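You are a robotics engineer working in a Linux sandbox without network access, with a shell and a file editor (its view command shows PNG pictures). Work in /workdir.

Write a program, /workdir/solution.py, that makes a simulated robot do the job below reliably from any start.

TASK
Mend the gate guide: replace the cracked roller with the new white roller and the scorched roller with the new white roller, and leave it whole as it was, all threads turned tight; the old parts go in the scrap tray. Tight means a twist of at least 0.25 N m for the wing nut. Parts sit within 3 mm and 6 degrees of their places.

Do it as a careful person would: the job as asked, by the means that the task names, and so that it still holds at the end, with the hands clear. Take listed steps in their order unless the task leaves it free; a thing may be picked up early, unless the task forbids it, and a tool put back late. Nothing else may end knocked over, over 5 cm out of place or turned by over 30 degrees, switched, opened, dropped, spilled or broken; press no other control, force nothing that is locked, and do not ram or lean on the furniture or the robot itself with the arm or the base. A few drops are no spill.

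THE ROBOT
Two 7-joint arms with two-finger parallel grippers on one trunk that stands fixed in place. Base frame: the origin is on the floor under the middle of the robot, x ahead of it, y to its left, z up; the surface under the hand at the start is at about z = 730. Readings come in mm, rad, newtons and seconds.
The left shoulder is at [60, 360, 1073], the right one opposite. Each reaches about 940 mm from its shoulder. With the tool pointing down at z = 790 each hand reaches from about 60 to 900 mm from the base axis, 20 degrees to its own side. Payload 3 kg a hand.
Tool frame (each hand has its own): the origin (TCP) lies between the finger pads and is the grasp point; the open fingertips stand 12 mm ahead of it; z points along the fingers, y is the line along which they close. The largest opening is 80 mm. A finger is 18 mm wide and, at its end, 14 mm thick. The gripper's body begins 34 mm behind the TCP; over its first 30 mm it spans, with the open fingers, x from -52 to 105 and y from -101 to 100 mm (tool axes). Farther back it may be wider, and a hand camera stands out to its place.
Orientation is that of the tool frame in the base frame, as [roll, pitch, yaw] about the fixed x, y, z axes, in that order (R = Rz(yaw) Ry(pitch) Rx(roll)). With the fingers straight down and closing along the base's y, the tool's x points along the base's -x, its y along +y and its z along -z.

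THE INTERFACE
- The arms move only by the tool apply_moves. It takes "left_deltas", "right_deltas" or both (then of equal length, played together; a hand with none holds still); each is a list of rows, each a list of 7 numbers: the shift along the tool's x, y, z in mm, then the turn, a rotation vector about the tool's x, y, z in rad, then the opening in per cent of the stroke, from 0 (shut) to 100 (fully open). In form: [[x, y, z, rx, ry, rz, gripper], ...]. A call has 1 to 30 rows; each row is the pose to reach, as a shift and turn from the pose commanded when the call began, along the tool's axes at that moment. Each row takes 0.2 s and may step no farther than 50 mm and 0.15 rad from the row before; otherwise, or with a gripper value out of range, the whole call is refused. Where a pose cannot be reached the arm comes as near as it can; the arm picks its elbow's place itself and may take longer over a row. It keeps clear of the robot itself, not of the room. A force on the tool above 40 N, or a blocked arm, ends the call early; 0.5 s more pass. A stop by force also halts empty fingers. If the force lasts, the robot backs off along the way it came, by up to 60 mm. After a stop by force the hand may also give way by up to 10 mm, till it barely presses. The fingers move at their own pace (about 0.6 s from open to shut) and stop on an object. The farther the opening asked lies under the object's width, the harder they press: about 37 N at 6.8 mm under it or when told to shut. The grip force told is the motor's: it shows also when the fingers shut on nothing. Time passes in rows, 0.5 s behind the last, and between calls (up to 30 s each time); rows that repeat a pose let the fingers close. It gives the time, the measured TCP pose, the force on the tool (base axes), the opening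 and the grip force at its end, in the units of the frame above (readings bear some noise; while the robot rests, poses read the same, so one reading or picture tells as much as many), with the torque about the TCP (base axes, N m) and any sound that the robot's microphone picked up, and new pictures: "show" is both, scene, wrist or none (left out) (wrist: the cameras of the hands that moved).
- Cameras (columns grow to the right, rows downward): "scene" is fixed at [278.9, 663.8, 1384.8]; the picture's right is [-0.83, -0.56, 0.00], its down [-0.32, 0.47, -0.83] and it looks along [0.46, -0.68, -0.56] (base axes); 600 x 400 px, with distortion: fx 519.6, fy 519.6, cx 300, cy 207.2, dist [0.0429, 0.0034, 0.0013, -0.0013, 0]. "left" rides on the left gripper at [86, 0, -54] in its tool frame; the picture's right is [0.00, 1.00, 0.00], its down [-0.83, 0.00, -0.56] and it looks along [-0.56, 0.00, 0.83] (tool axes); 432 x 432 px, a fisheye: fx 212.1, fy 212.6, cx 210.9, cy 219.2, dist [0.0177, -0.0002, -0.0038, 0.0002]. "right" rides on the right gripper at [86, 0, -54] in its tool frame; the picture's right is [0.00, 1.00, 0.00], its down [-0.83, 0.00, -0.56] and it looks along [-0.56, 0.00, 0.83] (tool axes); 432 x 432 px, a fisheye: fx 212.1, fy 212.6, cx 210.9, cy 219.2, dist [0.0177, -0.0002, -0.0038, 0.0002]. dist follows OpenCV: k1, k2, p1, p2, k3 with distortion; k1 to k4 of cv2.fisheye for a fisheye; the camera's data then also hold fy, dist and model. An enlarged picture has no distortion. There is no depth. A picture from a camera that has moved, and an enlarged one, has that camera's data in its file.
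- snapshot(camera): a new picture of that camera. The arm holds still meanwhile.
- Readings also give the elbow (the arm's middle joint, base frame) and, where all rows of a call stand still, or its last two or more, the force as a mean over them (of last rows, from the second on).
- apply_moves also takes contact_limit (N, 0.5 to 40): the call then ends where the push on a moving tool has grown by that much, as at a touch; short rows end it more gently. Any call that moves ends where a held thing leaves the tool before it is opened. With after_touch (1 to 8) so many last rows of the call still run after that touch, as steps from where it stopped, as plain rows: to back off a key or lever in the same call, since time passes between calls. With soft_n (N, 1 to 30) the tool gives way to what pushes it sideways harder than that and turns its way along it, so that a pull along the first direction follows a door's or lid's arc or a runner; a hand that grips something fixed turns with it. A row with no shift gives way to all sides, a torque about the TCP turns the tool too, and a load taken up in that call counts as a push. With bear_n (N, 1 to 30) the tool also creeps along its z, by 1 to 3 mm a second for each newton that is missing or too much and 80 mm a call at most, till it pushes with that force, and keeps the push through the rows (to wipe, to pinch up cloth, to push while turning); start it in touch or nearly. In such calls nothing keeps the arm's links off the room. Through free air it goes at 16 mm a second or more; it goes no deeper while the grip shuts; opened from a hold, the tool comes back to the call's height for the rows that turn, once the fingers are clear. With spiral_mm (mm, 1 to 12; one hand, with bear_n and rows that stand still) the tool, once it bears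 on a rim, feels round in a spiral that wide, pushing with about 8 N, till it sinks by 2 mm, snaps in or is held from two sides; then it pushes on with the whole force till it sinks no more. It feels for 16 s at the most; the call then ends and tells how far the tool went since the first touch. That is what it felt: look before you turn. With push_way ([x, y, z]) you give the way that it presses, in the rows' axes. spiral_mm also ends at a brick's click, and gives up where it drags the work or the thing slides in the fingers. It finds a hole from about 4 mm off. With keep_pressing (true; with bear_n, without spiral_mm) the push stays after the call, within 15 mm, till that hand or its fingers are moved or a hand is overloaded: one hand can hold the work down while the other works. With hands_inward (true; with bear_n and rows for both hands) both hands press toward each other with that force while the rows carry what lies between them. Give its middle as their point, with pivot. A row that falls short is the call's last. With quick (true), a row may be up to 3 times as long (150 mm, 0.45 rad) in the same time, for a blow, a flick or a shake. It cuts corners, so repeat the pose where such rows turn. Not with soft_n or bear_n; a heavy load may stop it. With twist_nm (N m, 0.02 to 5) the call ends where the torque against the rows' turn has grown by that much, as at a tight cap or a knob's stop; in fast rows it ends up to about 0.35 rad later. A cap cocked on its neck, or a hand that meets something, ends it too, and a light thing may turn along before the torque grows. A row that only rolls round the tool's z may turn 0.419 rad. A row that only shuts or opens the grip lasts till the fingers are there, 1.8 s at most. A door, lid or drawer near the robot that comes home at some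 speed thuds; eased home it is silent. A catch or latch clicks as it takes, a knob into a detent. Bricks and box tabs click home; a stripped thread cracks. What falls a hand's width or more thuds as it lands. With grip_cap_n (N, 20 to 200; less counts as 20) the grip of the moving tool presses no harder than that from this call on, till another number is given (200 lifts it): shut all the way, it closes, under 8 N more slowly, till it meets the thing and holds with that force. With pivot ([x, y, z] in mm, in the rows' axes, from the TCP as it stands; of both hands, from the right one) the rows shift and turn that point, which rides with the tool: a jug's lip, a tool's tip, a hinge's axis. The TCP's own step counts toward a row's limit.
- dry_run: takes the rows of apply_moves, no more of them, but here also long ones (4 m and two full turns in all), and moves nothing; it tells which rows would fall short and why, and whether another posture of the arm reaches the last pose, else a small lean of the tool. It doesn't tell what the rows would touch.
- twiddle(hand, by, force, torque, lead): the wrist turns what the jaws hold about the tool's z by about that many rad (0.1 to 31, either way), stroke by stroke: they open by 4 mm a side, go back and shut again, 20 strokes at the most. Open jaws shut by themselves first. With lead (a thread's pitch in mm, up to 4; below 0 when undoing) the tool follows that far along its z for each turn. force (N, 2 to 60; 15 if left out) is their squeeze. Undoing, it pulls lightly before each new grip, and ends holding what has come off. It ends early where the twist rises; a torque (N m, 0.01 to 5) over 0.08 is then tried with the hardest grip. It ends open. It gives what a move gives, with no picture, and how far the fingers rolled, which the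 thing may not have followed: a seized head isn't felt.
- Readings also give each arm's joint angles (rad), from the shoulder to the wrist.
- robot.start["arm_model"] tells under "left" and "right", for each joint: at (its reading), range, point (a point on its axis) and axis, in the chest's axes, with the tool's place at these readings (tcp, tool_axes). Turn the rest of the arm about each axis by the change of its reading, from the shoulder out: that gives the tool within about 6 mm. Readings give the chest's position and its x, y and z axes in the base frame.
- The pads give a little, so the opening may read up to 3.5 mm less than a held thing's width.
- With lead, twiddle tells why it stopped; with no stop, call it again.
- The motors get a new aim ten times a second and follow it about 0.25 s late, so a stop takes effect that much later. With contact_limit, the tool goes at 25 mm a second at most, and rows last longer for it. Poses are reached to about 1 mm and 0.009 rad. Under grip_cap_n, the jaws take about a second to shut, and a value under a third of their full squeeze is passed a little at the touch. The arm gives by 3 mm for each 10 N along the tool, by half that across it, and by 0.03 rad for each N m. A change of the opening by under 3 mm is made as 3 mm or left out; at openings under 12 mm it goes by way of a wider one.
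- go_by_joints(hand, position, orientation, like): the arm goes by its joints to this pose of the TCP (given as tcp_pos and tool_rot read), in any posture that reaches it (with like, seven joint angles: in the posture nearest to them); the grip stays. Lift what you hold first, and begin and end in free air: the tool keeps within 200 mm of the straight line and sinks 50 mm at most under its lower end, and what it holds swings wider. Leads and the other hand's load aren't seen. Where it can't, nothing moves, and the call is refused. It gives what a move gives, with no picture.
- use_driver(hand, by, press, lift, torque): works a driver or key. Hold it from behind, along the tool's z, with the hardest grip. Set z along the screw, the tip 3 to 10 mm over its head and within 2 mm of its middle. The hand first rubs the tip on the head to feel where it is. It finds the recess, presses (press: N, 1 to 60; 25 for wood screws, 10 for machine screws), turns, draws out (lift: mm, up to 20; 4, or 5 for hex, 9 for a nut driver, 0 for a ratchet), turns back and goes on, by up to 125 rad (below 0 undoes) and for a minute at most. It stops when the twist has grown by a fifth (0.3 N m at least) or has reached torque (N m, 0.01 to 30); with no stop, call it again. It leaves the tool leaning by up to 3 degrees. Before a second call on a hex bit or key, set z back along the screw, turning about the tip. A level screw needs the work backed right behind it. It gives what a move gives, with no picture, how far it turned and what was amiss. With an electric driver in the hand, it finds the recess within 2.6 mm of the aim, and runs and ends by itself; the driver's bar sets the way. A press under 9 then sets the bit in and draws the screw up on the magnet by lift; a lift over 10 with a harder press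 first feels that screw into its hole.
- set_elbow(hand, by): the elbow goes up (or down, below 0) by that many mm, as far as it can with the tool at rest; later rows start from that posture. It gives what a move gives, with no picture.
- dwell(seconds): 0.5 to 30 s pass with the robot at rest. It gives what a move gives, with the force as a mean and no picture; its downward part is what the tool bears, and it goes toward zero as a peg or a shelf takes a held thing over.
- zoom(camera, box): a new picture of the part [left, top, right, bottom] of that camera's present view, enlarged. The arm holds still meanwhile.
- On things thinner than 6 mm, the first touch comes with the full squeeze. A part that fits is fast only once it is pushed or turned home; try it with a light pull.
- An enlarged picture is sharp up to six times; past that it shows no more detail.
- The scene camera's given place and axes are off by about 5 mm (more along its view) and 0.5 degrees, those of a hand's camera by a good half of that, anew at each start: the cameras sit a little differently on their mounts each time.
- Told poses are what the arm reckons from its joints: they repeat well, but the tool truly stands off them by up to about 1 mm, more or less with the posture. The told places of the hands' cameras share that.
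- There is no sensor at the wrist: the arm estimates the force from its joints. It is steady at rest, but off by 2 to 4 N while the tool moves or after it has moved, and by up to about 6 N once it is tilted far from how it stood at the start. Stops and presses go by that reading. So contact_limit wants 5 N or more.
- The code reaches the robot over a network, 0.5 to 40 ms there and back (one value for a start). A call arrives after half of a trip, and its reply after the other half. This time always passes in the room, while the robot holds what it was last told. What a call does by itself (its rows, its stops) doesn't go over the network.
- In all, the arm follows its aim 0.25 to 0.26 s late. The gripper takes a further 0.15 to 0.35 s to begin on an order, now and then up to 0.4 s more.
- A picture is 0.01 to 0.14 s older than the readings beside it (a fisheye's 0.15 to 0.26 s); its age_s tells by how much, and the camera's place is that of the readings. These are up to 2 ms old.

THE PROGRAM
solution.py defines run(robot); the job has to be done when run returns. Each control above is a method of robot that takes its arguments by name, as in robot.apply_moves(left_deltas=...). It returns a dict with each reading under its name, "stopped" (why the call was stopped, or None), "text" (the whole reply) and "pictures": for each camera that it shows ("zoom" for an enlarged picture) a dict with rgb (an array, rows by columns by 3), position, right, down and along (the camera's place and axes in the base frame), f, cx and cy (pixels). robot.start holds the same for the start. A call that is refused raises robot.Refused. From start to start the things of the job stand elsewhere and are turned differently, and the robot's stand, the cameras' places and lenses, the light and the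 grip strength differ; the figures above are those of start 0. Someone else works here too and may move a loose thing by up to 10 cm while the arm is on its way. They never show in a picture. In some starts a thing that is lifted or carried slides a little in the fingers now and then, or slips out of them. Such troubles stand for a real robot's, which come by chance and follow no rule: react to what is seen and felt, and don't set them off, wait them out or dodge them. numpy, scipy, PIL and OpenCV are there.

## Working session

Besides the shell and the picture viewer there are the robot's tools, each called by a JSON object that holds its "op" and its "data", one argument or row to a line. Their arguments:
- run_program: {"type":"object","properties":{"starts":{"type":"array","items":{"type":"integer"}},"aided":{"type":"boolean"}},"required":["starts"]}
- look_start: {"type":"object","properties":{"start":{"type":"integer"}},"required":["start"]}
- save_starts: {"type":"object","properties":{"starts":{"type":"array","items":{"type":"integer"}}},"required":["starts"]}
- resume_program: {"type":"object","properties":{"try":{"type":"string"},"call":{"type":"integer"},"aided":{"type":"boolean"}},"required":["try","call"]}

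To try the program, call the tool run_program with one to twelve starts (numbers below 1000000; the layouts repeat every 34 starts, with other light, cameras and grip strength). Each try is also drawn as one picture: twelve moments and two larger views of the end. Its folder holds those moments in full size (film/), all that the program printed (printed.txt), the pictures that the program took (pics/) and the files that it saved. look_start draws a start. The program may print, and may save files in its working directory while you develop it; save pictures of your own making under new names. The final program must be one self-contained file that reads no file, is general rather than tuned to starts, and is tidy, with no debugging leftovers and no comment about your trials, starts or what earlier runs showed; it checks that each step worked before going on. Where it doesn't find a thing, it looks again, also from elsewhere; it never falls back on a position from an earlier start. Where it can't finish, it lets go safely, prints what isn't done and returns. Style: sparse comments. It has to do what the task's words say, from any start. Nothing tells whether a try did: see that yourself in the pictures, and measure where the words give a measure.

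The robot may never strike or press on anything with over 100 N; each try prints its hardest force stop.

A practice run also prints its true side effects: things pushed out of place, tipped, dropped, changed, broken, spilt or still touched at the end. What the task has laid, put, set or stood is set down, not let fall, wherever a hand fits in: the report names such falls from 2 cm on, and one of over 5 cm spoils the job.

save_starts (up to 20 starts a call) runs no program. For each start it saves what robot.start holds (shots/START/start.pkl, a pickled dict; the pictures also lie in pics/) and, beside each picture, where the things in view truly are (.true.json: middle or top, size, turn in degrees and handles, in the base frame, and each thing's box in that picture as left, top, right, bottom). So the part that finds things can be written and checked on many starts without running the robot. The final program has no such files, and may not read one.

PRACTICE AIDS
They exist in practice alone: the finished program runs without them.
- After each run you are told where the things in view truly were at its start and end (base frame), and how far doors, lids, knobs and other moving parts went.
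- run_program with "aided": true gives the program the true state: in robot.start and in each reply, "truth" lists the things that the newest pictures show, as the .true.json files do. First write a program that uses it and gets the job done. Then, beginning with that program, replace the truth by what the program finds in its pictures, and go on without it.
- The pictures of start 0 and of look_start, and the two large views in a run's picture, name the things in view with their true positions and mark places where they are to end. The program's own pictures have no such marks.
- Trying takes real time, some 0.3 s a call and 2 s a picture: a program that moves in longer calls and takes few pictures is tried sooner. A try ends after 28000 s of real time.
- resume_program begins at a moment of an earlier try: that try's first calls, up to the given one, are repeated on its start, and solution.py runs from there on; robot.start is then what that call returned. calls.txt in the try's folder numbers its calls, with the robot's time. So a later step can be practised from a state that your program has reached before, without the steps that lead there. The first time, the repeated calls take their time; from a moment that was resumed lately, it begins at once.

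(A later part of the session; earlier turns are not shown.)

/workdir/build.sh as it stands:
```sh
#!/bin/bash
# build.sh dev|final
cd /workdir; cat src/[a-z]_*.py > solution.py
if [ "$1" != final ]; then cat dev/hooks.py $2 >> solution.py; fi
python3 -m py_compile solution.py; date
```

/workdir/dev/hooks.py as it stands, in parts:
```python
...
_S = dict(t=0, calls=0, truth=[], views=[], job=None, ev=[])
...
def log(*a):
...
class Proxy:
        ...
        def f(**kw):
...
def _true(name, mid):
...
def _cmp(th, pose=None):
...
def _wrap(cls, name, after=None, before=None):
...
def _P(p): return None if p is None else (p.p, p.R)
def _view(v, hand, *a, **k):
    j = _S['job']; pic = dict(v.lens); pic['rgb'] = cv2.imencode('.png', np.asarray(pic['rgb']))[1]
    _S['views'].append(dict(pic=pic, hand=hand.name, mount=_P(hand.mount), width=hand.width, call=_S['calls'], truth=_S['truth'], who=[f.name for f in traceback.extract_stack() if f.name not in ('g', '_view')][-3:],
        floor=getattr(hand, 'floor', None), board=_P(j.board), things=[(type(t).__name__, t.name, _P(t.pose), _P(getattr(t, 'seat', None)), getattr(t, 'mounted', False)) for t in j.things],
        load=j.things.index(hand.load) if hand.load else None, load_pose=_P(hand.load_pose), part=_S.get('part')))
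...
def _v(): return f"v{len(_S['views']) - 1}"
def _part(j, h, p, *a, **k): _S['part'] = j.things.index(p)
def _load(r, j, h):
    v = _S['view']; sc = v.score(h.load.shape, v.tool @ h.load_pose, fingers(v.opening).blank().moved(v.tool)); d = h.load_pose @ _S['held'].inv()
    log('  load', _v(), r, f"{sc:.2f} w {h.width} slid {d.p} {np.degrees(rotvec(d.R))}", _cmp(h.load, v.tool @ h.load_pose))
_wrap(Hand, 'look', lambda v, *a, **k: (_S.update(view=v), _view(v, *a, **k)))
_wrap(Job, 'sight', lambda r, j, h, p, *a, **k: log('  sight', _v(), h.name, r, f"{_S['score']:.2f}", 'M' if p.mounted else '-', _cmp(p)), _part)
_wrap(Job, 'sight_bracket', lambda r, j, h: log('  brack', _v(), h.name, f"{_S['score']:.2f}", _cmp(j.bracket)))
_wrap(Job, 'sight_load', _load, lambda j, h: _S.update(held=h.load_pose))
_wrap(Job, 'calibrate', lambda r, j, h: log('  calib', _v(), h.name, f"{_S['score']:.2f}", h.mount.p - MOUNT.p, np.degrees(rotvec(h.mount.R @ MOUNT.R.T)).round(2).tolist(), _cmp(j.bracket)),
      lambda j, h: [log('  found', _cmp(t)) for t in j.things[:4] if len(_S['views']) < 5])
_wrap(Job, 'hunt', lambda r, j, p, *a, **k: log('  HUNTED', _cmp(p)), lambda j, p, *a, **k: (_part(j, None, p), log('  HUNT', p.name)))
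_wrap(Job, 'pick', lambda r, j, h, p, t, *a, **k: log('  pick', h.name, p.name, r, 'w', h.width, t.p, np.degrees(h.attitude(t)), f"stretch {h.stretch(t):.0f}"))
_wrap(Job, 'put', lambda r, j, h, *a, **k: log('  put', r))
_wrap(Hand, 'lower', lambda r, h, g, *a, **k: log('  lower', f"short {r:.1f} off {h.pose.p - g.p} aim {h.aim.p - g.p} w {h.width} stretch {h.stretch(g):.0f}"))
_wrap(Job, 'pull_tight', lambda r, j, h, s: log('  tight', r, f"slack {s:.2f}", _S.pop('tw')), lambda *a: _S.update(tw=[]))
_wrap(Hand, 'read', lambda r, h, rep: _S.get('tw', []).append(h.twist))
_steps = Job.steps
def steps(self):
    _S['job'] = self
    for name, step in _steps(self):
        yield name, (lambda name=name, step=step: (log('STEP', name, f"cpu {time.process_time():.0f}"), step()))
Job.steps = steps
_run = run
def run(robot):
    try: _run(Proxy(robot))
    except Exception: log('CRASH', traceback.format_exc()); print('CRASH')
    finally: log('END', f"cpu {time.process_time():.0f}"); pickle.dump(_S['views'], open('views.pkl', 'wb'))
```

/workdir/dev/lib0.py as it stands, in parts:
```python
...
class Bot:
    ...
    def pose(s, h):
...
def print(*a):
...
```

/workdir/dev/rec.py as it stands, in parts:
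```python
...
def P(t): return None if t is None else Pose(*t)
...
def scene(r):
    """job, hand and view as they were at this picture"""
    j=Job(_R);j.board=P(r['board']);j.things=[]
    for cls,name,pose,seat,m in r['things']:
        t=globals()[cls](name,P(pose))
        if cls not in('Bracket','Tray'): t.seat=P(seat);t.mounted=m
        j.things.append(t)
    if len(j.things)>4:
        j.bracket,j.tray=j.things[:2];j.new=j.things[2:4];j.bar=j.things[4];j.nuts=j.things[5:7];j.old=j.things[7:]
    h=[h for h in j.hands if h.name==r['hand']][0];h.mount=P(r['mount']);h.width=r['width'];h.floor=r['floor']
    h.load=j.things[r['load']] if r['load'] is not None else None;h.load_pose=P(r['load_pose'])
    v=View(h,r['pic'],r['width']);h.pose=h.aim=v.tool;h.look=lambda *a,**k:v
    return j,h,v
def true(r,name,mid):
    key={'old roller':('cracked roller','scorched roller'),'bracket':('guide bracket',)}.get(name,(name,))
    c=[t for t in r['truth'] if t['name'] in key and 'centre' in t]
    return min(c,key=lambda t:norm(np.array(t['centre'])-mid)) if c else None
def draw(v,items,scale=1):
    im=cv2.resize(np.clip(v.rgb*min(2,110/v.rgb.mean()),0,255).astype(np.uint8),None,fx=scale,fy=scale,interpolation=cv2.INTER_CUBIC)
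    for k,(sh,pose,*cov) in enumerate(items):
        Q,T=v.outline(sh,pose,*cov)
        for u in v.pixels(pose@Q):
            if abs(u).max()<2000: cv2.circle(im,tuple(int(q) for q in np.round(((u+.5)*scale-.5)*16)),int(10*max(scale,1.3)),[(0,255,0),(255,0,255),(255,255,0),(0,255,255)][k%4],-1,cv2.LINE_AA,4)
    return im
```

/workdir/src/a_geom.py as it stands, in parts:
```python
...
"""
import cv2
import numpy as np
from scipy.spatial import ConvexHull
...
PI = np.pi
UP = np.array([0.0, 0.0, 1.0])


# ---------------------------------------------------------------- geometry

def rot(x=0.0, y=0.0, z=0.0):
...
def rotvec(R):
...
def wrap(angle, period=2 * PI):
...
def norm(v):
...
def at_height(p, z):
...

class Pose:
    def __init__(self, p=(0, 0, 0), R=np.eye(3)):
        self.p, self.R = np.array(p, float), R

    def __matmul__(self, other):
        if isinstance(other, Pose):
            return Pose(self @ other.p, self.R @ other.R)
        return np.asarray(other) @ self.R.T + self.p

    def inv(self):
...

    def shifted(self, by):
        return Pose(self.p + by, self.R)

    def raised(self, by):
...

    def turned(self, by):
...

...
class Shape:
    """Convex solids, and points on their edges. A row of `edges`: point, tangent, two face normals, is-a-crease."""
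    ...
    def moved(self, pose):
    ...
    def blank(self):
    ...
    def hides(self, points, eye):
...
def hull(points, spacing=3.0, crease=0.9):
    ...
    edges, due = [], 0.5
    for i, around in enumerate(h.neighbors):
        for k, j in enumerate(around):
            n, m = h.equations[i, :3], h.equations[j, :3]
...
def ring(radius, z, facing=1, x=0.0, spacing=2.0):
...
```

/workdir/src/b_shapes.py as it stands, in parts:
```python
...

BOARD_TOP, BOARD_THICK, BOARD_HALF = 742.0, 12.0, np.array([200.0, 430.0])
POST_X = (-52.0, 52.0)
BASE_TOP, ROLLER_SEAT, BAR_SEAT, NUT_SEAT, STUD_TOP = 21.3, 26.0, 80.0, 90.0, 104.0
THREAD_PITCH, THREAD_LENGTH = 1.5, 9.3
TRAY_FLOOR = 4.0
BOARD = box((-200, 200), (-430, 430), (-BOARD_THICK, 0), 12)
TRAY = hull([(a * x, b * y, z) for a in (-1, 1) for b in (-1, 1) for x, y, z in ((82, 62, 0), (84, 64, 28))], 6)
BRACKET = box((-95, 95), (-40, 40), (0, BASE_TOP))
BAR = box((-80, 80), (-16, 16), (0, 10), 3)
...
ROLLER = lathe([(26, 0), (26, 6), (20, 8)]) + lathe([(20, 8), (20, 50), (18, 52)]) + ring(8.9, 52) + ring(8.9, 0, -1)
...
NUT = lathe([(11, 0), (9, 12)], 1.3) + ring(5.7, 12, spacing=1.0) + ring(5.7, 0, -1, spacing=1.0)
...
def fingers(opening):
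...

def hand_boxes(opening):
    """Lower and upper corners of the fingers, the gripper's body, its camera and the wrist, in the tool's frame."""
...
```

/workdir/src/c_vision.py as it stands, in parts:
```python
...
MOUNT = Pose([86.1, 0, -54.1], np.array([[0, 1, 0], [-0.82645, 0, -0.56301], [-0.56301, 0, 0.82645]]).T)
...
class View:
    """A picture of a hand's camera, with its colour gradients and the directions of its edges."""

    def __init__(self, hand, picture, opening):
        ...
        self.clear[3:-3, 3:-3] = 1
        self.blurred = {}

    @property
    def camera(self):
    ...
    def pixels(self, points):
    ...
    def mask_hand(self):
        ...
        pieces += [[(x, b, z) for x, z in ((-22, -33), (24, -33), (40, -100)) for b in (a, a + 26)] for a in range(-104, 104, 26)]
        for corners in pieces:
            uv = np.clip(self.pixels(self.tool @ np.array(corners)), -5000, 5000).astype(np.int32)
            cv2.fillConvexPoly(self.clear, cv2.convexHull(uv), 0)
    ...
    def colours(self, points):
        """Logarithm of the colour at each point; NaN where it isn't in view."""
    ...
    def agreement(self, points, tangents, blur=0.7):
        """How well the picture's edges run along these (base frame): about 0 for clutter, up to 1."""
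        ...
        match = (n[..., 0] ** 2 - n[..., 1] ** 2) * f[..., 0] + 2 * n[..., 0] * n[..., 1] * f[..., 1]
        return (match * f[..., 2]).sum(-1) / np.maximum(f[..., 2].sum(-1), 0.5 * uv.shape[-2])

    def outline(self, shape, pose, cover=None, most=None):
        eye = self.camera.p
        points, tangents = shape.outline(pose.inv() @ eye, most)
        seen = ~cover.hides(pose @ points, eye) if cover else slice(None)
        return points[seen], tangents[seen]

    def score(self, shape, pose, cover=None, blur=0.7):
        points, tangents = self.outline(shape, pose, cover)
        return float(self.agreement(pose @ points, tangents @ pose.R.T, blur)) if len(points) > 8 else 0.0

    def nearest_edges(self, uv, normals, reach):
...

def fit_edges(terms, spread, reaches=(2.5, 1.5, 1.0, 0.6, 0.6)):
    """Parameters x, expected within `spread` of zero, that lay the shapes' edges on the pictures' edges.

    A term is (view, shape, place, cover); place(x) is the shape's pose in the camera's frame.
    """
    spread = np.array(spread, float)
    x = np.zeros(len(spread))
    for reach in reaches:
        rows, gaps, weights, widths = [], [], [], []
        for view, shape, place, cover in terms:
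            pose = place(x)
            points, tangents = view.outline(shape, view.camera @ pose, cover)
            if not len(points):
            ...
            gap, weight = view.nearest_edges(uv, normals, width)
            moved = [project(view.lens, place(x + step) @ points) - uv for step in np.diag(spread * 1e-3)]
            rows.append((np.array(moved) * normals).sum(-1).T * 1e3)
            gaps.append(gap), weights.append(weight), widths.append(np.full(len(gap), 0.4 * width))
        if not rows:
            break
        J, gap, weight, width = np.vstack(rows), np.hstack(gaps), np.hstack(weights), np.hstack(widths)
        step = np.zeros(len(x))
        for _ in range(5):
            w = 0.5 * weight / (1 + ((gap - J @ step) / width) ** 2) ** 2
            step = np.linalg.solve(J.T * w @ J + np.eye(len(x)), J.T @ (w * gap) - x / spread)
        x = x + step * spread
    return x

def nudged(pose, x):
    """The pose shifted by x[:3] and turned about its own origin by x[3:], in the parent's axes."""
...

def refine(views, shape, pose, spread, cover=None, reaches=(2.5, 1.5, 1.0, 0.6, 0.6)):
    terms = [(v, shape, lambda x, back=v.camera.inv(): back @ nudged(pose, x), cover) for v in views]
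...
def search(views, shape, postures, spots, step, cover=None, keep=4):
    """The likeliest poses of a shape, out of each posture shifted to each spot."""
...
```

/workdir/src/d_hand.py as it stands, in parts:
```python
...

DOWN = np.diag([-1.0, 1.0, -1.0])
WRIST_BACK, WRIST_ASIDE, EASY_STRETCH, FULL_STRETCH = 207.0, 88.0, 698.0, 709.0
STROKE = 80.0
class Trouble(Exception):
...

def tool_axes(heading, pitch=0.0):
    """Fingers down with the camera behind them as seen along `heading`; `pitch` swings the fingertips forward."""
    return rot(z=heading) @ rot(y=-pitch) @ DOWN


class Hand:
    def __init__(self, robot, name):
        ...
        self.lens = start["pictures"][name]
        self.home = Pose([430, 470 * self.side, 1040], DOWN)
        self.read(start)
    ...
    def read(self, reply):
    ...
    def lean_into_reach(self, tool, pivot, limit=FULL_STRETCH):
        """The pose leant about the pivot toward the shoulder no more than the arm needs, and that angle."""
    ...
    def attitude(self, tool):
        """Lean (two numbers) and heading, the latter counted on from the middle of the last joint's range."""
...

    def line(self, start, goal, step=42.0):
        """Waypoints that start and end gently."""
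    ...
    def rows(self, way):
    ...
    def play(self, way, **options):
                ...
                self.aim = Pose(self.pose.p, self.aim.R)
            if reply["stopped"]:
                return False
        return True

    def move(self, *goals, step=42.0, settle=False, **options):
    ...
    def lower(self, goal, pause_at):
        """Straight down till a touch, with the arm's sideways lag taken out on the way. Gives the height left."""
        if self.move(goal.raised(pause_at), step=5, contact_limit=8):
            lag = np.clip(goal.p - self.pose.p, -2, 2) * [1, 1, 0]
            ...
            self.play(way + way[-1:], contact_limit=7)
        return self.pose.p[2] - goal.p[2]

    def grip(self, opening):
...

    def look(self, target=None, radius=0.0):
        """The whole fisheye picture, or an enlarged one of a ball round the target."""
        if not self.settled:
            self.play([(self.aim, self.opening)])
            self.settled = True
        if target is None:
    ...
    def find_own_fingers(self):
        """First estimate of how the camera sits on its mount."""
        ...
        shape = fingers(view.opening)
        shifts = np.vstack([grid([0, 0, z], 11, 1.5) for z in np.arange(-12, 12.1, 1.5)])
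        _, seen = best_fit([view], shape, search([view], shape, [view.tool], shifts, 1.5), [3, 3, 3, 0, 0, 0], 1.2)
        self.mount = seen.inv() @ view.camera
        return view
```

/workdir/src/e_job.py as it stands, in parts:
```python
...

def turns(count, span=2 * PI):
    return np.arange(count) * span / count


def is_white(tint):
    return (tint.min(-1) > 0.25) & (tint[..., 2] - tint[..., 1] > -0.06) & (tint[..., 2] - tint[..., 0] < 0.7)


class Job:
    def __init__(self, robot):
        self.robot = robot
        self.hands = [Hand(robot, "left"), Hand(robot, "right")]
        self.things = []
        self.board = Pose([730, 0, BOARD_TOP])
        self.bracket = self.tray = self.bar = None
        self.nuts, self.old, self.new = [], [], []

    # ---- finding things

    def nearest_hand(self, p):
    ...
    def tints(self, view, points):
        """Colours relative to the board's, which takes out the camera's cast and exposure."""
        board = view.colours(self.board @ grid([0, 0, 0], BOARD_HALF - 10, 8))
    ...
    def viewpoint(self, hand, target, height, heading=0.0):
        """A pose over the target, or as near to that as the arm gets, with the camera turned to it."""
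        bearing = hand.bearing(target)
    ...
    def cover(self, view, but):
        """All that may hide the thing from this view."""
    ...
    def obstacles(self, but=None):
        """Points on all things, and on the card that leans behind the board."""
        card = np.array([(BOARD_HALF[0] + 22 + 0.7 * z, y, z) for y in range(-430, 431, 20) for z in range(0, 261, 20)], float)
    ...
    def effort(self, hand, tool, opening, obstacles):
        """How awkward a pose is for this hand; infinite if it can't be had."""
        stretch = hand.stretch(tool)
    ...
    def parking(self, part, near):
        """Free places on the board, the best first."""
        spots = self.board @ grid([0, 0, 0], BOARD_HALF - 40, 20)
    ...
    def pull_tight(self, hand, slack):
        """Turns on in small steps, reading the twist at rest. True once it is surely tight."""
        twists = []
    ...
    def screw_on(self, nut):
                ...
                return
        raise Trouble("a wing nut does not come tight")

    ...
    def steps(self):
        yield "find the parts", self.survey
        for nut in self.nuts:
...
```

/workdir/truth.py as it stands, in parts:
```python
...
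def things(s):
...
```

```bash
cd /workdir && cat > dev/x1.py <<'E'

def run(robot):
    robot=Proxy(robot);j=Job(robot);_S['job']=j
    h=j.hands[0];h.move(h.home);h=j.hands[1];h.opening=50
    for hd,p,r in ((0,.45,0),(0,.7,0),(0,0,.5),(1.57,-.8,0),(1.57,-1.0,0),(1.57,-1.2,0),(1.57,-1.4,0),(2.9,-1.0,0),(2.9,-1.2,0),(2.9,-1.4,0)):
        g=Pose([620,-230,745],tool_axes(hd,p)@rot(x=r));h.move(g.raised(150),g.raised(75));h.move(g,step=2,contact_limit=7)
        c=np.array([(b[i,0],b[k,1],b[l,2]) for b in hand_boxes(50) for i in(0,1) for k in(0,1) for l in(0,1)])
        print(hd,p,r,h.pose.p-[620,-230,742],round(norm(rotvec(h.pose.R.T@g.R)),3),'model',round(-(c@g.R.T)[:,2].min(),1))
        h.move(g.raised(150))
E
./build.sh dev dev/x1.py
```

```text
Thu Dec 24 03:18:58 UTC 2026
```

{"op": "run_program", "data": {
  "starts": [12],
  "aided": true
}}

```text
start 12: the program ran to its end; ended at 109 s after 36 calls; force stops 0; side effects: none; picture: runs/016_start12/film.png
truly, at the start (base frame, mm): guide bracket middle [835.0, 172.0, 794.0], turned -93.0 degrees; white roller middle [727.0, 148.0, 768.0], turned 26.0 degrees; white roller middle [781.0, -202.0, 768.0], turned 132.0 degrees; bridge bar middle [835.0, 172.0, 827.0], turned -93.0 degrees; wing nut middle [838.0, 224.0, 844.0], turned -93.0 degrees; wing nut middle [832.0, 120.0, 844.0], turned -93.0 degrees; cracked roller middle [838.0, 224.0, 794.0], turned -93.0 degrees; scorched roller middle [832.0, 120.0, 794.0], turned -93.0 degrees; scrap tray top [843.0, 380.0, 746.0], turned -90.0 degrees; scrap tray middle [843.0, 380.0, 756.0], turned -90.0 degrees
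truly, at the end (base frame, mm): guide bracket middle [835.0, 172.0, 794.0], turned -93.0 degrees; white roller middle [727.0, 148.0, 768.0], turned 26.0 degrees; white roller middle [781.0, -202.0, 768.0], turned 132.0 degrees; bridge bar middle [835.0, 172.0, 827.0], turned -93.0 degrees; wing nut middle [838.0, 224.0, 844.0], turned -93.0 degrees; wing nut middle [832.0, 120.0, 844.0], turned -93.0 degrees; cracked roller middle [838.0, 224.0, 794.0], turned -93.0 degrees; scorched roller middle [832.0, 120.0, 794.0], turned -93.0 degrees; scrap tray top [843.0, 380.0, 746.0], turned -90.0 degrees; cloth middle [602.0, -461.0, 741.0], its own corners [[629.0, -501.0, 731.0], [663.0, -402.0, 731.0], [526.0, -380.0, 731.0], [537.0, -521.0, 733.0]], 54% lying open; brown job board middle [763.0, 110.0, 736.0], turned -90.0 degrees
0 0.45 0 [-0.1  0.  14.6] 0.003 model 12.0
0 0.7 0 [ 0.9  0.6 36.2] 0.01 model 37.5
0 0 0.5 [-0.7  0.2 29.4] 0.007 model 27.1
1.57 -0.8 0 [ 1.4 -0.1 14.6] 0.011 model 12.7
1.57 -1.0 0 [-0.7  0.2 18.7] 0.01 model 12.4
1.57 -1.2 0 [ 0.   0.  32.1] 0.006 model 21.6
1.57 -1.4 0 [-0.1  0.  43.5] 0.004 model 44.1
2.9 -1.0 0 [-0.1 -0.8 14.1] 0.01 model 12.4
2.9 -1.2 0 [ 0.3  0.  31.3] 0.012 model 21.6
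2.9 -1.4 0 [-0.6 -0.4 42.4] 0.014 model 44.1
```

```bash
cd /workdir && mkdir -p old && cp -r src old/src1 && python3 - <<'E'
def sub(p,pairs):
    s=open(p).read()
    for a,b in pairs:
        assert s.count(a)==1,(p,a,s.count(a))
        s=s.replace(a,b)
    open(p,'w').write(s)
sub('src/a_geom.py',[('''class Pose:
''','''def turns(count, span=2 * PI):
    return np.arange(count) * span / count


def around(reach, step):
    return np.arange(-(reach // step), reach // step + 1) * step


def grid(centre, reach, step, rise=0):
    axes = [around(r, step) for r in (*np.broadcast_to(reach, 2), rise)]
    return np.stack(np.meshgrid(*axes), -1).reshape(-1, 3) + np.asarray(centre, float)


def corners(boxes):
    return np.array([(x, y, z) for b in boxes for x in b[:, 0] for y in b[:, 1] for z in b[:, 2]])


class Pose:
'''),('UP = np.array([0.0, 0.0, 1.0])','ORIGIN, UP = np.zeros(3), np.array([0.0, 0.0, 1.0])'),
('def __init__(self, p=(0, 0, 0), R','def __init__(self, p=ORIGIN, R'),
('for i, around in enumerate(h.neighbors):\n        for k, j in enumerate(around):','for i, neighbours in enumerate(h.neighbors):\n        for k, j in enumerate(neighbours):')])
s=open('src/b_shapes.py').read()
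s=s[:s.index('def hand_boxes')]+'''BODY_BOXES = np.array([[(-24, -101, -60), (24, 101, -34)], [(-34, -103, -100), (34, 103, -52)],
                       [(-53, -45, -100), (0, 45, -45)], [(68, -20, -100), (108, 20, -42)],
                       [(-62, -62, -260), (62, 62, -100)]], float)
BODY_CORNERS = corners(BODY_BOXES)


def hand_boxes(opening):
    """Lower and upper corners of the fingers, the gripper's body, its camera and the wrist, in the tool's frame."""
    y = opening / 2
    return np.vstack([[[(-9, y, -8), (9, y + 15, 12)], [(-9, -y - 15, -8), (9, -y, 12)],
                       [(-10, y + 8, -34), (10, y + 27, -10)], [(-10, -y - 27, -34), (10, -y - 8, -10)]], BODY_BOXES])


class Thing:
    """`period` is the turn after which it looks the same; `rests` and `leans` are the (roll, pitch) it may lie at."""
    shape, half, height, period = None, (0, 0), 0.0, PI
    grain, least_score = 2.0, 0.5
    rests, leans, holes = [(0, 0)], [], []

    def __init__(self, name, pose):
        self.name, self.pose = name, pose

    @property
    def middle(self):
        return self.pose @ (self.height / 2 * UP)

    @property
    def radius(self):
        return float(np.hypot(self.half[0], self.height / 2))

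    @property
    def toppled(self):
        return self.pose.tilt > 0.3

    def gap_to(self, points):
        """Level distance from its footprint."""
        if self.toppled or not self.period:
            return norm(points[..., :2] - self.middle[:2]) - (self.radius if self.toppled else self.half[0])
        over = np.abs((self.pose.inv() @ points)[..., :2]) - self.half
        return norm(np.maximum(over, 0)) + np.minimum(over.max(-1), 0)

    def surface(self, points):
        """Height of its upper side at these points, 0 beside it."""
        return (self.gap_to(points) < 0) * (self.middle[2] + self.height / 2)

    def postures(self, tilts):
        spans = [(roll, pitch, 2 * PI if roll % PI or pitch % PI else self.period) for roll, pitch in tilts]
        return [Pose(R=rot(z=yaw) @ rot(y=pitch) @ rot(x=roll)) @ Pose(-self.height / 2 * UP)
                for roll, pitch, span in spans for yaw in turns(max(1, round(span * self.radius / 5.5)), span)]


class Board(Thing):
    shape, half = BOARD, (200, 430)


class Bracket(Thing):
    shape, half, height, grain, least_score = BRACKET, (95, 40), STUD_TOP, 1.0, 0.58

    def surface(self, points):
        return (self.gap_to(points) < 0) * (self.pose.p[2] + BASE_TOP)


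class Tray(Thing):
    shape, half, height, grain = TRAY, (84, 64), 28.0, 2.5

    def surface(self, points):
        gap = self.gap_to(points)
        return (gap < 0) * (self.pose.p[2] + np.where(gap < -3, TRAY_FLOOR, self.height))


class Part(Thing):
    """`seat` is its place in the bracket's frame. A grip is a frame on it, pinched along y, and the width there."""
    grips = []

    def __init__(self, name, pose, seat=None):
        super().__init__(name, pose)
        self.seat = seat

    def holds(self):
        """Tool poses in its own frame, as (kind of hold, pose, width)."""
        pitches = around(PI, 0.1) if self.toppled else (0, 0.07, 0.14, 0.21, 0.28, 0.35, 0.45, 0.55, 0.62, -0.2, -0.4, -0.6, -0.8, -1.0)
        for index, (frame, width) in enumerate(self.grips if self.toppled else self.grips[:1]):
            for heading in turns(2 if self.period else 72 if self.toppled else 24):
                for pitch in pitches:
                    hold = frame @ Pose(R=tool_axes(heading, pitch))
                    _, slant, down = self.pose.R[2] @ hold.R
                    if down < -0.4 and abs(slant) < (0.07 if self.toppled and not self.period else 0.65):
                        yield (index, pitch, heading * self.period), hold, width


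class Roller(Part):
    shape, half, height, period, least_score = ROLLER, (26, 26), 52.0, 0, 0.42
    rests = [(0, 0), (0, PI), (0, 1.71)]
    leans = [(0, pitch) for pitch in np.arange(0.2, 3.0, 0.22)]
    holes = [ORIGIN]
    grips = [(Pose(z * UP), 39.5) for z in (48, 32, 20)]


class Bar(Part):
    shape, half, height, least_score = BAR, (80, 16), 10.0, 0.6
    rests = [(0, 0), (PI / 2, 0)]
    leans = [(roll, pitch) for roll in around(0.9, 0.4) for pitch in (0, 0.11, 0.22, 0.35, 0.5)]
    holes = [np.array([x, 0, 0]) for x in POST_X]
    grips = [(Pose(13 * UP), 31.8)] + [(Pose([0, 6 * side, 5], rot(x=-side * PI / 2)), 10.0) for side in (-1, 1)]


class Nut(Part):
    shape, half, height, least_score = NUT, (25, 11), 24.0, 0.45
    rests = [(0, 0), (1.97, 0)]
    leans = [(roll, pitch) for roll in turns(9, PI) for pitch in around(0.8, 0.37)]
    holes = [ORIGIN]
    grips = [(Pose(14 * UP), 19.5), (Pose(17.8 * UP, rot(z=PI / 2)), 48.0)]
'''
s=s.replace("BOARD_TOP, BOARD_THICK, BOARD_HALF = 742.0, 12.0, np.array([200.0, 430.0])","BOARD_TOP, BOARD_THICK = 742.0, 12.0")
open('src/b_shapes.py','w').write(s)

sub('src/c_vision.py',[
("        self.blurred = {}\n","        self.blurred, self.cover = {}, Shape()\n"),
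('''"""A picture of a hand's camera, with its colour gradients and the directions of its edges."""''','''"""A picture of a hand's camera with the directions of its edges. `cover` is what stands in the way."""'''),
("for corners in pieces:\n            uv = np.clip(self.pixels(self.tool @ np.array(corners))","for piece in pieces:\n            uv = np.clip(self.pixels(self.tool @ np.array(piece))"),
("def outline(self, shape, pose, cover=None, most=None):","def outline(self, shape, pose, most=None):"),
("seen = ~cover.hides(pose @ points, eye) if cover else slice(None)","seen = ~self.cover.hides(pose @ points, eye)"),
("""    def score(self, shape, pose, cover=None, blur=0.7):
        points, tangents = self.outline(shape, pose, cover)
        return float(self.agreement(pose @ points, tangents @ pose.R.T, blur)) if len(points) > 8 else 0.0
""","""    def score(self, shape, pose):
        points, tangents = self.outline(shape, pose)
        return float(self.agreement(pose @ points, tangents @ pose.R.T)) if len(points) > 8 else 0.0
"""),
("np.maximum(f[..., 2].sum(-1), 0.5 * uv.shape[-2])","np.maximum(f[..., 2].sum(-1), max(30, 0.5 * uv.shape[-2]))"),
("A term is (view, shape, place, cover);","A term is (view, shape, place);"),
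("for view, shape, place, cover in terms:","for view, shape, place in terms:"),
("view.outline(shape, view.camera @ pose, cover)","view.outline(shape, view.camera @ pose)"),
("def fit_edges(terms, spread, reaches=(2.5, 1.5, 1.0, 0.6, 0.6)):","def fit_edges(terms, spread, step):"),
("    spread = np.array(spread, float)\n","    spread = np.maximum(spread, 1e-6)\n"),
("    for reach in reaches:\n","    for reach in step * np.array([1.4, 0.9, 0.55, 0.3, 0.3]):\n"),
("place(x + step) @ points) - uv for step in","place(x + nudge) @ points) - uv for nudge in"),
("""        step = np.zeros(len(x))
        for _ in range(5):
            w = 0.5 * weight / (1 + ((gap - J @ step) / width) ** 2) ** 2
            step = np.linalg.solve(J.T * w @ J + np.eye(len(x)), J.T @ (w * gap) - x / spread)
        x = x + step * spread
""","""        change = np.zeros(len(x))
        for _ in range(5):
            w = 0.5 * weight / (1 + ((gap - J @ change) / width) ** 2) ** 2
            change = np.linalg.solve(J.T * w @ J + np.eye(len(x)), J.T @ (w * gap) - x / spread)
        x = x + change * spread
"""),
("            gaps.append(gap), weights.append(weight), widths.append(np.full(len(gap), 0.4 * width))\n","            gaps.append(gap)\n            weights.append(weight)\n            widths.append(np.full(len(gap), 0.4 * width))\n"),
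])
s=open('src/c_vision.py').read()
s=s[:s.index('def refine(')]+'''def search(views, shape, postures, spots, step, keep=3, settle=lambda posture, spots: spots):
    """The likeliest poses of a shape, out of each posture shifted to each spot."""
    tiles, tile_of = np.unique(np.round((spots - spots.mean(0)) / max(50, 25 * step)), axis=0, return_inverse=True)
    found = []
    for tile in range(len(tiles)):
        for posture in postures:
            here = settle(posture, spots[tile_of.ravel() == tile])
            centre, scores = here.mean(0), [np.zeros(len(here))]
            for view in views:
                points, tangents = view.outline(shape, posture.shifted(centre), 110)
                if len(points) > 8:
                    blur = 0.45 * step * view.lens["f"] / norm(centre + posture.p - view.camera.p)
                    scores.append(view.agreement(posture @ points + here[:, None], tangents @ posture.R.T, blur))
            total = np.max(scores, 0) + np.sum(scores, 0)
            found.append((total.max(), posture.shifted(here[total.argmax()])))
    return [pose for _, pose in sorted(found, key=first, reverse=True)[:keep]]


def best_fit(views, shape, poses, spread, step):
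    """Refines each pose and gives the best as (score, pose)."""
    fits = []
    for pose in poses:
        terms = [(view, shape, lambda x, back=view.camera.inv(): back @ nudged(pose, x)) for view in views]
        fitted = nudged(pose, fit_edges(terms, spread, step))
        fits.append((np.mean([view.score(shape, fitted) for view in views]), fitted))
    return max(fits, key=first)
'''
open('src/c_vision.py','w').write(s)
sub('src/a_geom.py',[("import cv2\n","from collections import namedtuple\nfrom operator import itemgetter\n\nimport cv2\n"),
("np.array([0.0, 0.0, 1.0])\n","np.array([0.0, 0.0, 1.0])\nDOWN = np.diag([-1.0, 1.0, -1.0])\nfirst = itemgetter(0)\n"),
('def turns(','''def tool_axes(heading, pitch=0.0):
    """Fingers down with the camera behind them as seen along `heading`; `pitch` swings the fingertips forward."""
    return rot(z=heading) @ rot(y=-pitch) @ DOWN


def turns(''')])
sub('src/d_hand.py',[("DOWN = np.diag([-1.0, 1.0, -1.0])\n",""),
('''def tool_axes(heading, pitch=0.0):
    """Fingers down with the camera behind them as seen along `heading`; `pitch` swings the fingertips forward."""
    return rot(z=heading) @ rot(y=-pitch) @ DOWN
''','''class Slipped(Trouble):
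    pass
'''),
("Pose([430, 470 * self.side, 1040], DOWN)","Pose([420, 460 * self.side, 970], DOWN)"),
('''    def line(self, start''','''    def heading(self, tool):
        return self.attitude(tool)[2] - self.bearing(tool.p)

    def line(self, start'''),
('''            if reply["stopped"]:
                return False
        return True
''','''            if self.load and reply["stopped"]:
                self.read(self.robot.apply_moves(**self.rows([(self.aim, 0)] * 4)))
            if self.load and self.width < 1.5:
                raise Slipped(f"the {self.load.name} slipped out of the fingers")
            if reply["stopped"]:
                return False
        return True
'''),
('''"""Straight down till a touch, with the arm's sideways lag taken out on the way. Gives the height left."""
        if self.move(goal.raised(pause_at), step=5, contact_limit=8):''','''"""Straight down till a touch, with the arm's sideways lag taken out on the way. Gives the distance left."""
        if self.move(Pose(at_height(goal.p, self.aim.p[2]), goal.R), goal.raised(pause_at), step=5, contact_limit=8):'''),
("return self.pose.p[2] - goal.p[2]","return max(self.pose.p[2] - goal.p[2], norm((self.pose.p - goal.p)[:2]) - 1.5)"),
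('''    def look(self''','''    def roll(self, by, climb=0.0, step=0.41):
        """Waypoints that turn the tool about its own axis, counter-clockwise as seen from above."""
        count = max(1, int(np.ceil(abs(by) / step)))
        return [(Pose(self.aim.p - t * climb * self.aim.R[:, 2], self.aim.R @ rot(z=-t * by)), self.opening)
                for t in np.arange(1, count + 1) / count]

    def look(self'''),
("self.play([(self.aim, self.opening)])\n            self.settled","self.play([(self.aim, self.opening)] * 2)\n            self.settled"),
('''        shifts = np.vstack([grid([0, 0, z], 11, 1.5) for z in np.arange(-12, 12.1, 1.5)])
        _, seen = best_fit([view], shape, search([view], shape, [view.tool], shifts, 1.5), [3, 3, 3, 0, 0, 0], 1.2)
        self.mount = seen.inv() @ view.camera
''','''        poses = search([view], shape, [view.tool], grid(ORIGIN, 11, 1.5, 12), 1.5)
        self.mount = best_fit([view], shape, poses, [3, 3, 3, 0, 0, 0], 1.3)[1].inv() @ view.camera
''')])
E
rm src/e_job.py
cat > src/e_scene.py <<'E'


# ---------------------------------------------------------------- where things are, and how the hands get to them

Place = namedtuple("Place", "support local")
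Plan = namedtuple("Plan", "cost hand tool width place")
FINGER_ROOM, HEADROOM = 22.0, 62.0


def clearance(frame, boxes, points):
    local = frame.inv() @ points
    local = local[(np.abs(local[:, :2]) < 135).all(1) & (local[:, 2] < boxes[:, 1, 2].max() + 30)]
    return np.maximum(boxes[:, None, 0] - local, local - boxes[:, None, 1]).max(-1).min(initial=30)


def effort(hand, tool, opening, obstacles):
    """How awkward a pose is for this hand; infinite if it can't be had."""
    stretch, heading = hand.stretch(tool), hand.heading(tool)
    inward = -(rot(z=-hand.bearing(tool.p)) @ tool.R)[0, 2]
    if stretch > FULL_STRETCH or abs(heading + hand.side * PI / 4) > 2.6 or inward > 0.5:
        return np.inf
    room = clearance(tool, hand_boxes(opening), obstacles)
    if room < 2.5 or (tool @ BODY_CORNERS)[:, 2].min() < hand.floor + 3:
        return np.inf
    return 0.3 * abs(heading) + max(0, stretch - 675) / 25 + max(0, 14 - room) / 5 + 2.5 * np.arccos(min(1, -tool.R[2, 2]))


def standing(part, hold):
    """The part's pose on level ground, as upright as the hand that holds it so can bring it."""
    axis = np.cross(hold.R[:, 2], -UP)
    for angle in np.arange(0, PI, 0.05):
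        R = rot(*axis * angle / max(norm(axis), 1e-9))
        pose = Pose(R=R).raised(2.5 - (part.shape.edges[:, :3] @ R[2]).min() if angle else 0)
        if (pose @ hold @ BODY_CORNERS)[:, 2].min() > 3.5:
            break
    return pose


class Workspace:
    def __init__(self, robot):
        self.hands = [Hand(robot, "left"), Hand(robot, "right")]
        self.board = Board("board", Pose([730, 0, BOARD_TOP]))
        self.bracket = self.tray = self.bar = None
        self.nuts, self.old, self.new, self.things = [], [], [], []
        self.dice = np.random.default_rng(0)

    @property
    def parts(self):
        return [thing for thing in self.things if isinstance(thing, Part)]

    def nearest_hand(self, p):
        return min(self.hands, key=lambda hand: norm(p - hand.shoulder))

    def ground(self, hand, points, things=()):
        """Height of the table, the board, the tray or the bracket's base, and of further things, under the points."""
        level = hand.floor - BOARD_THICK * (self.board.gap_to(points) > 0)
        return np.max([level] + [thing.surface(points) for thing in things], 0)

    def supports(self, thing):
        return [self.bracket, self.tray] if isinstance(thing, Part) else []

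    def stands_level(self, thing):
        ground = self.ground(self.nearest_hand(thing.middle), thing.pose.p, self.supports(thing))
        return thing.pose.tilt < 0.06 and abs(thing.pose.p[2] - ground) < 3.5

    def on_posts(self, part):
        holes = self.bracket.pose.inv() @ part.pose @ part.holes
        return any(np.hypot(abs(x) - POST_X[1], y) < 8 and z < STUD_TOP + 3 for x, y, z in holes)

    def off_seat(self, part):
        return (self.bracket.pose @ part.seat).inv() @ part.pose

    def seated(self, part, above=0.0):
        holes = self.off_seat(part) @ part.holes
        return (norm(np.abs(holes[:, :2]) - np.abs(part.holes)[:, :2]).max() < 4
                and abs(holes[:, 2].mean() - above) < 3 and part.pose.tilt < 0.08)

    def update(self, thing, pose):
        """Takes a new pose, with the thing's ends named as before; what sits on the bracket goes along with it."""
        if thing.period and pose.R[:, 0] @ thing.pose.R[:, 0] < 0:
            pose = pose @ Pose(R=rot(z=PI))
        if thing is self.bracket:
            for part in filter(self.on_posts, self.parts):
                part.pose = pose @ thing.pose.inv() @ part.pose
        thing.pose = pose

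    def obstacles(self, but=None):
        """Points on all things, and on the card that leans behind the board."""
        card = [(Board.half[0] + 22 + 0.7 * z, y, z) for y in range(-430, 431, 20) for z in range(0, 261, 20)]
        return np.vstack([self.board.pose @ card] + [t.pose @ t.shape.edges[::2, :3] for t in self.things if t is not but])

    def parking(self, part, near):
        """Free places on the board, the best first."""
        spots = self.board.pose @ grid(ORIGIN, np.subtract(Board.half, 40), 20)
        ranked = []
        for turn in (0, PI / 4, -PI / 4, PI / 2) if isinstance(part, Bar) else (0,):
            R = rot(z=part.pose.yaw + turn)
            marks = spots[:, None] + np.outer([-1, 0, 1], R[:, 0]) * (part.half[0] - 25)
            room = np.min([t.gap_to(marks).min(1) for t in self.things if t is not part], 0) - 25
            reach = np.min([norm((spots - hand.shoulder)[:, :2]) for hand in self.hands], 0)
            cost = norm((spots - near)[:, :2]) + 5 * np.maximum(0, 60 - room) + 3 * np.maximum(0, reach - 700) + 40 * abs(turn)
            free = (room > 20) & (self.board.gap_to(marks) < -39).all(1)
            ranked += [(cost[k], Pose(spots[k], R)) for k in np.flatnonzero(free)]
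        poses = []
        for _, pose in sorted(ranked, key=first):
            if len(poses) < 6 and all(norm(pose.p - other.p) > 45 for other in poses):
                poses.append(pose)
        if not poses:
            raise Trouble("there is no room on the board")
        return [Place(self.board, self.board.pose.inv() @ pose) for pose in poses]

    def tray_places(self, part):
        spots = [np.array([x, y, TRAY_FLOOR]) for x in (-41, 41, -50, 50, 0) for y in (0, -18, 18, -29, 29)]
        free = [p for p in spots if all(t.gap_to(self.tray.pose @ p) > 29 for t in self.parts if t is not part)]
        free.sort(key=lambda p: abs(p[1]) + 3 * abs(abs(p[0]) - 41))
        return [Place(self.tray, Pose(p)) for p in free[:6]]

    def picking(self, hand, part, obstacles, shake):
        """For each kind of hold the easiest way to take the part, as (effort, tool, width), the best first."""
        best, own = {}, part.pose @ part.shape.edges[::3, :3]
        for kind, hold, width in part.holds():
            tool, lean, boxes = part.pose @ hold, 0, hand_boxes(width + FINGER_ROOM)
            if part.period:
                tool, lean = hand.lean_into_reach(tool, tool.p)
            tips = tool @ corners(boxes[:2])
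            lift = max(0, (self.ground(hand, tips, [self.bracket]) + 1 - tips[:, 2]).max())
            tool = tool.raised(lift)
            cost = effort(hand, tool, width + FINGER_ROOM, obstacles) + 25 * lean + 0.2 * lift + shake * self.dice.random()
            if lift < 12.5 and cost < best.get(kind, (np.inf,))[0] and clearance(tool, boxes, own) > 0.5:
                best[kind] = cost, tool, width
        return sorted(best.values(), key=first)

    def placing(self, hand, part, hold, width, place, obstacles):
        """The easiest way to bring the part, held so, to the place, as (effort, tool)."""
        target = Pose(at_height(place.support.pose.p, hand.floor), place.support.pose.R) @ place.local
        posture = Pose() if place.support is self.bracket else standing(part, hold)
        now = hand.attitude(hand.aim)[2] - hand.attitude(target @ posture @ hold)[2]
        options = []
        for turn in [0] if isinstance(part, Bar) else now + turns(24):
            tool, lean = hand.lean_into_reach(target.turned(turn) @ posture @ hold, target.p)
            there = hand.load is part and turn == now and norm((tool.p - hand.aim.p)[:2]) < 25
            options.append((effort(hand, tool, width + FINGER_ROOM, obstacles) + 25 * lean + 15 * posture.tilt - there, tool))
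        return min(options, key=first)

    def plan(self, part, places, hands, shake=0.0):
        """The easiest hand and hold that take the part to one of the places; `shake` varies the choice."""
        best, obstacles = Plan(np.inf, None, None, None, None), self.obstacles(part)
        for hand in hands:
            idle = 0.8 * (norm(hand.aim.p - hand.home.p) < 10)
            for cost, tool, width in self.picking(hand, part, obstacles, shake):
                for rank, place in enumerate(places):
                    if idle + cost + 0.25 * rank < best.cost:
                        rest = self.placing(hand, part, part.pose.inv() @ tool, width, place, obstacles)[0]
                        best = min(best, Plan(idle + cost + 0.25 * rank + rest, hand, tool, width, place), key=first)
        return best if best.hand else None

    def travel(self, hand, goal, alone=True):
        """Up, across and down to the goal, over all that stands on the board, with the other hand out of the way."""
        for other in self.hands:
            if alone and other is not hand and norm(other.aim.p - other.home.p) > 10:
                self.travel(other, other.home, alone=False)
        start, obstacles, part = hand.aim, self.obstacles(hand.load), hand.load
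        if norm((goal.p - start.p)[:2]) < 12 and norm(rotvec(start.R.T @ goal.R)) < 0.15:
            return hand.move(goal, settle=True)
        bodies = [(Pose(), hand_boxes(max(hand.width, hand.opening)))]
        if part:
            bodies.append((hand.load_pose, np.array([[(-part.half[0], -part.half[1], 0), (*part.half, part.height)]])))
        extremes = np.vstack([frame @ corners(boxes) for frame, boxes in bodies])
        for z in np.arange(min(start.p[2], goal.p[2]), max(start.p[2], goal.p[2], BOARD_TOP + 260) + 10, 10):
            a, b = (Pose(at_height(end.p, max(z, end.p[2])), end.R) for end in (start, goal))
            if all((pose @ extremes)[:, 2].min() > BOARD_TOP + Roller.height + 6
                   and all(clearance(pose @ frame, boxes, obstacles) > 14 for frame, boxes in bodies)
                   for pose, _ in hand.line(a, b, 10)):
                break
        a, b = (hand.lean_into_reach(end, end.p, FULL_STRETCH + 4)[0] for end in (a, b))
        return hand.move(a, b, goal, step=32 if part else 42, settle=True)


# ---------------------------------------------------------------- finding things

def is_white(tint):
    return (tint.min(-1) > 0.25) & (tint[..., 2] - tint[..., 1] > -0.06) & (tint[..., 2] - tint[..., 0] < 0.7)


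def is_blue(tint):
    return tint[..., 2] - tint[..., 0] > 0.7


def is_red(tint):
    return tint[..., 0] - tint[..., 1] > 0.35


class Lookout(Workspace):
    def tints(self, view, points):
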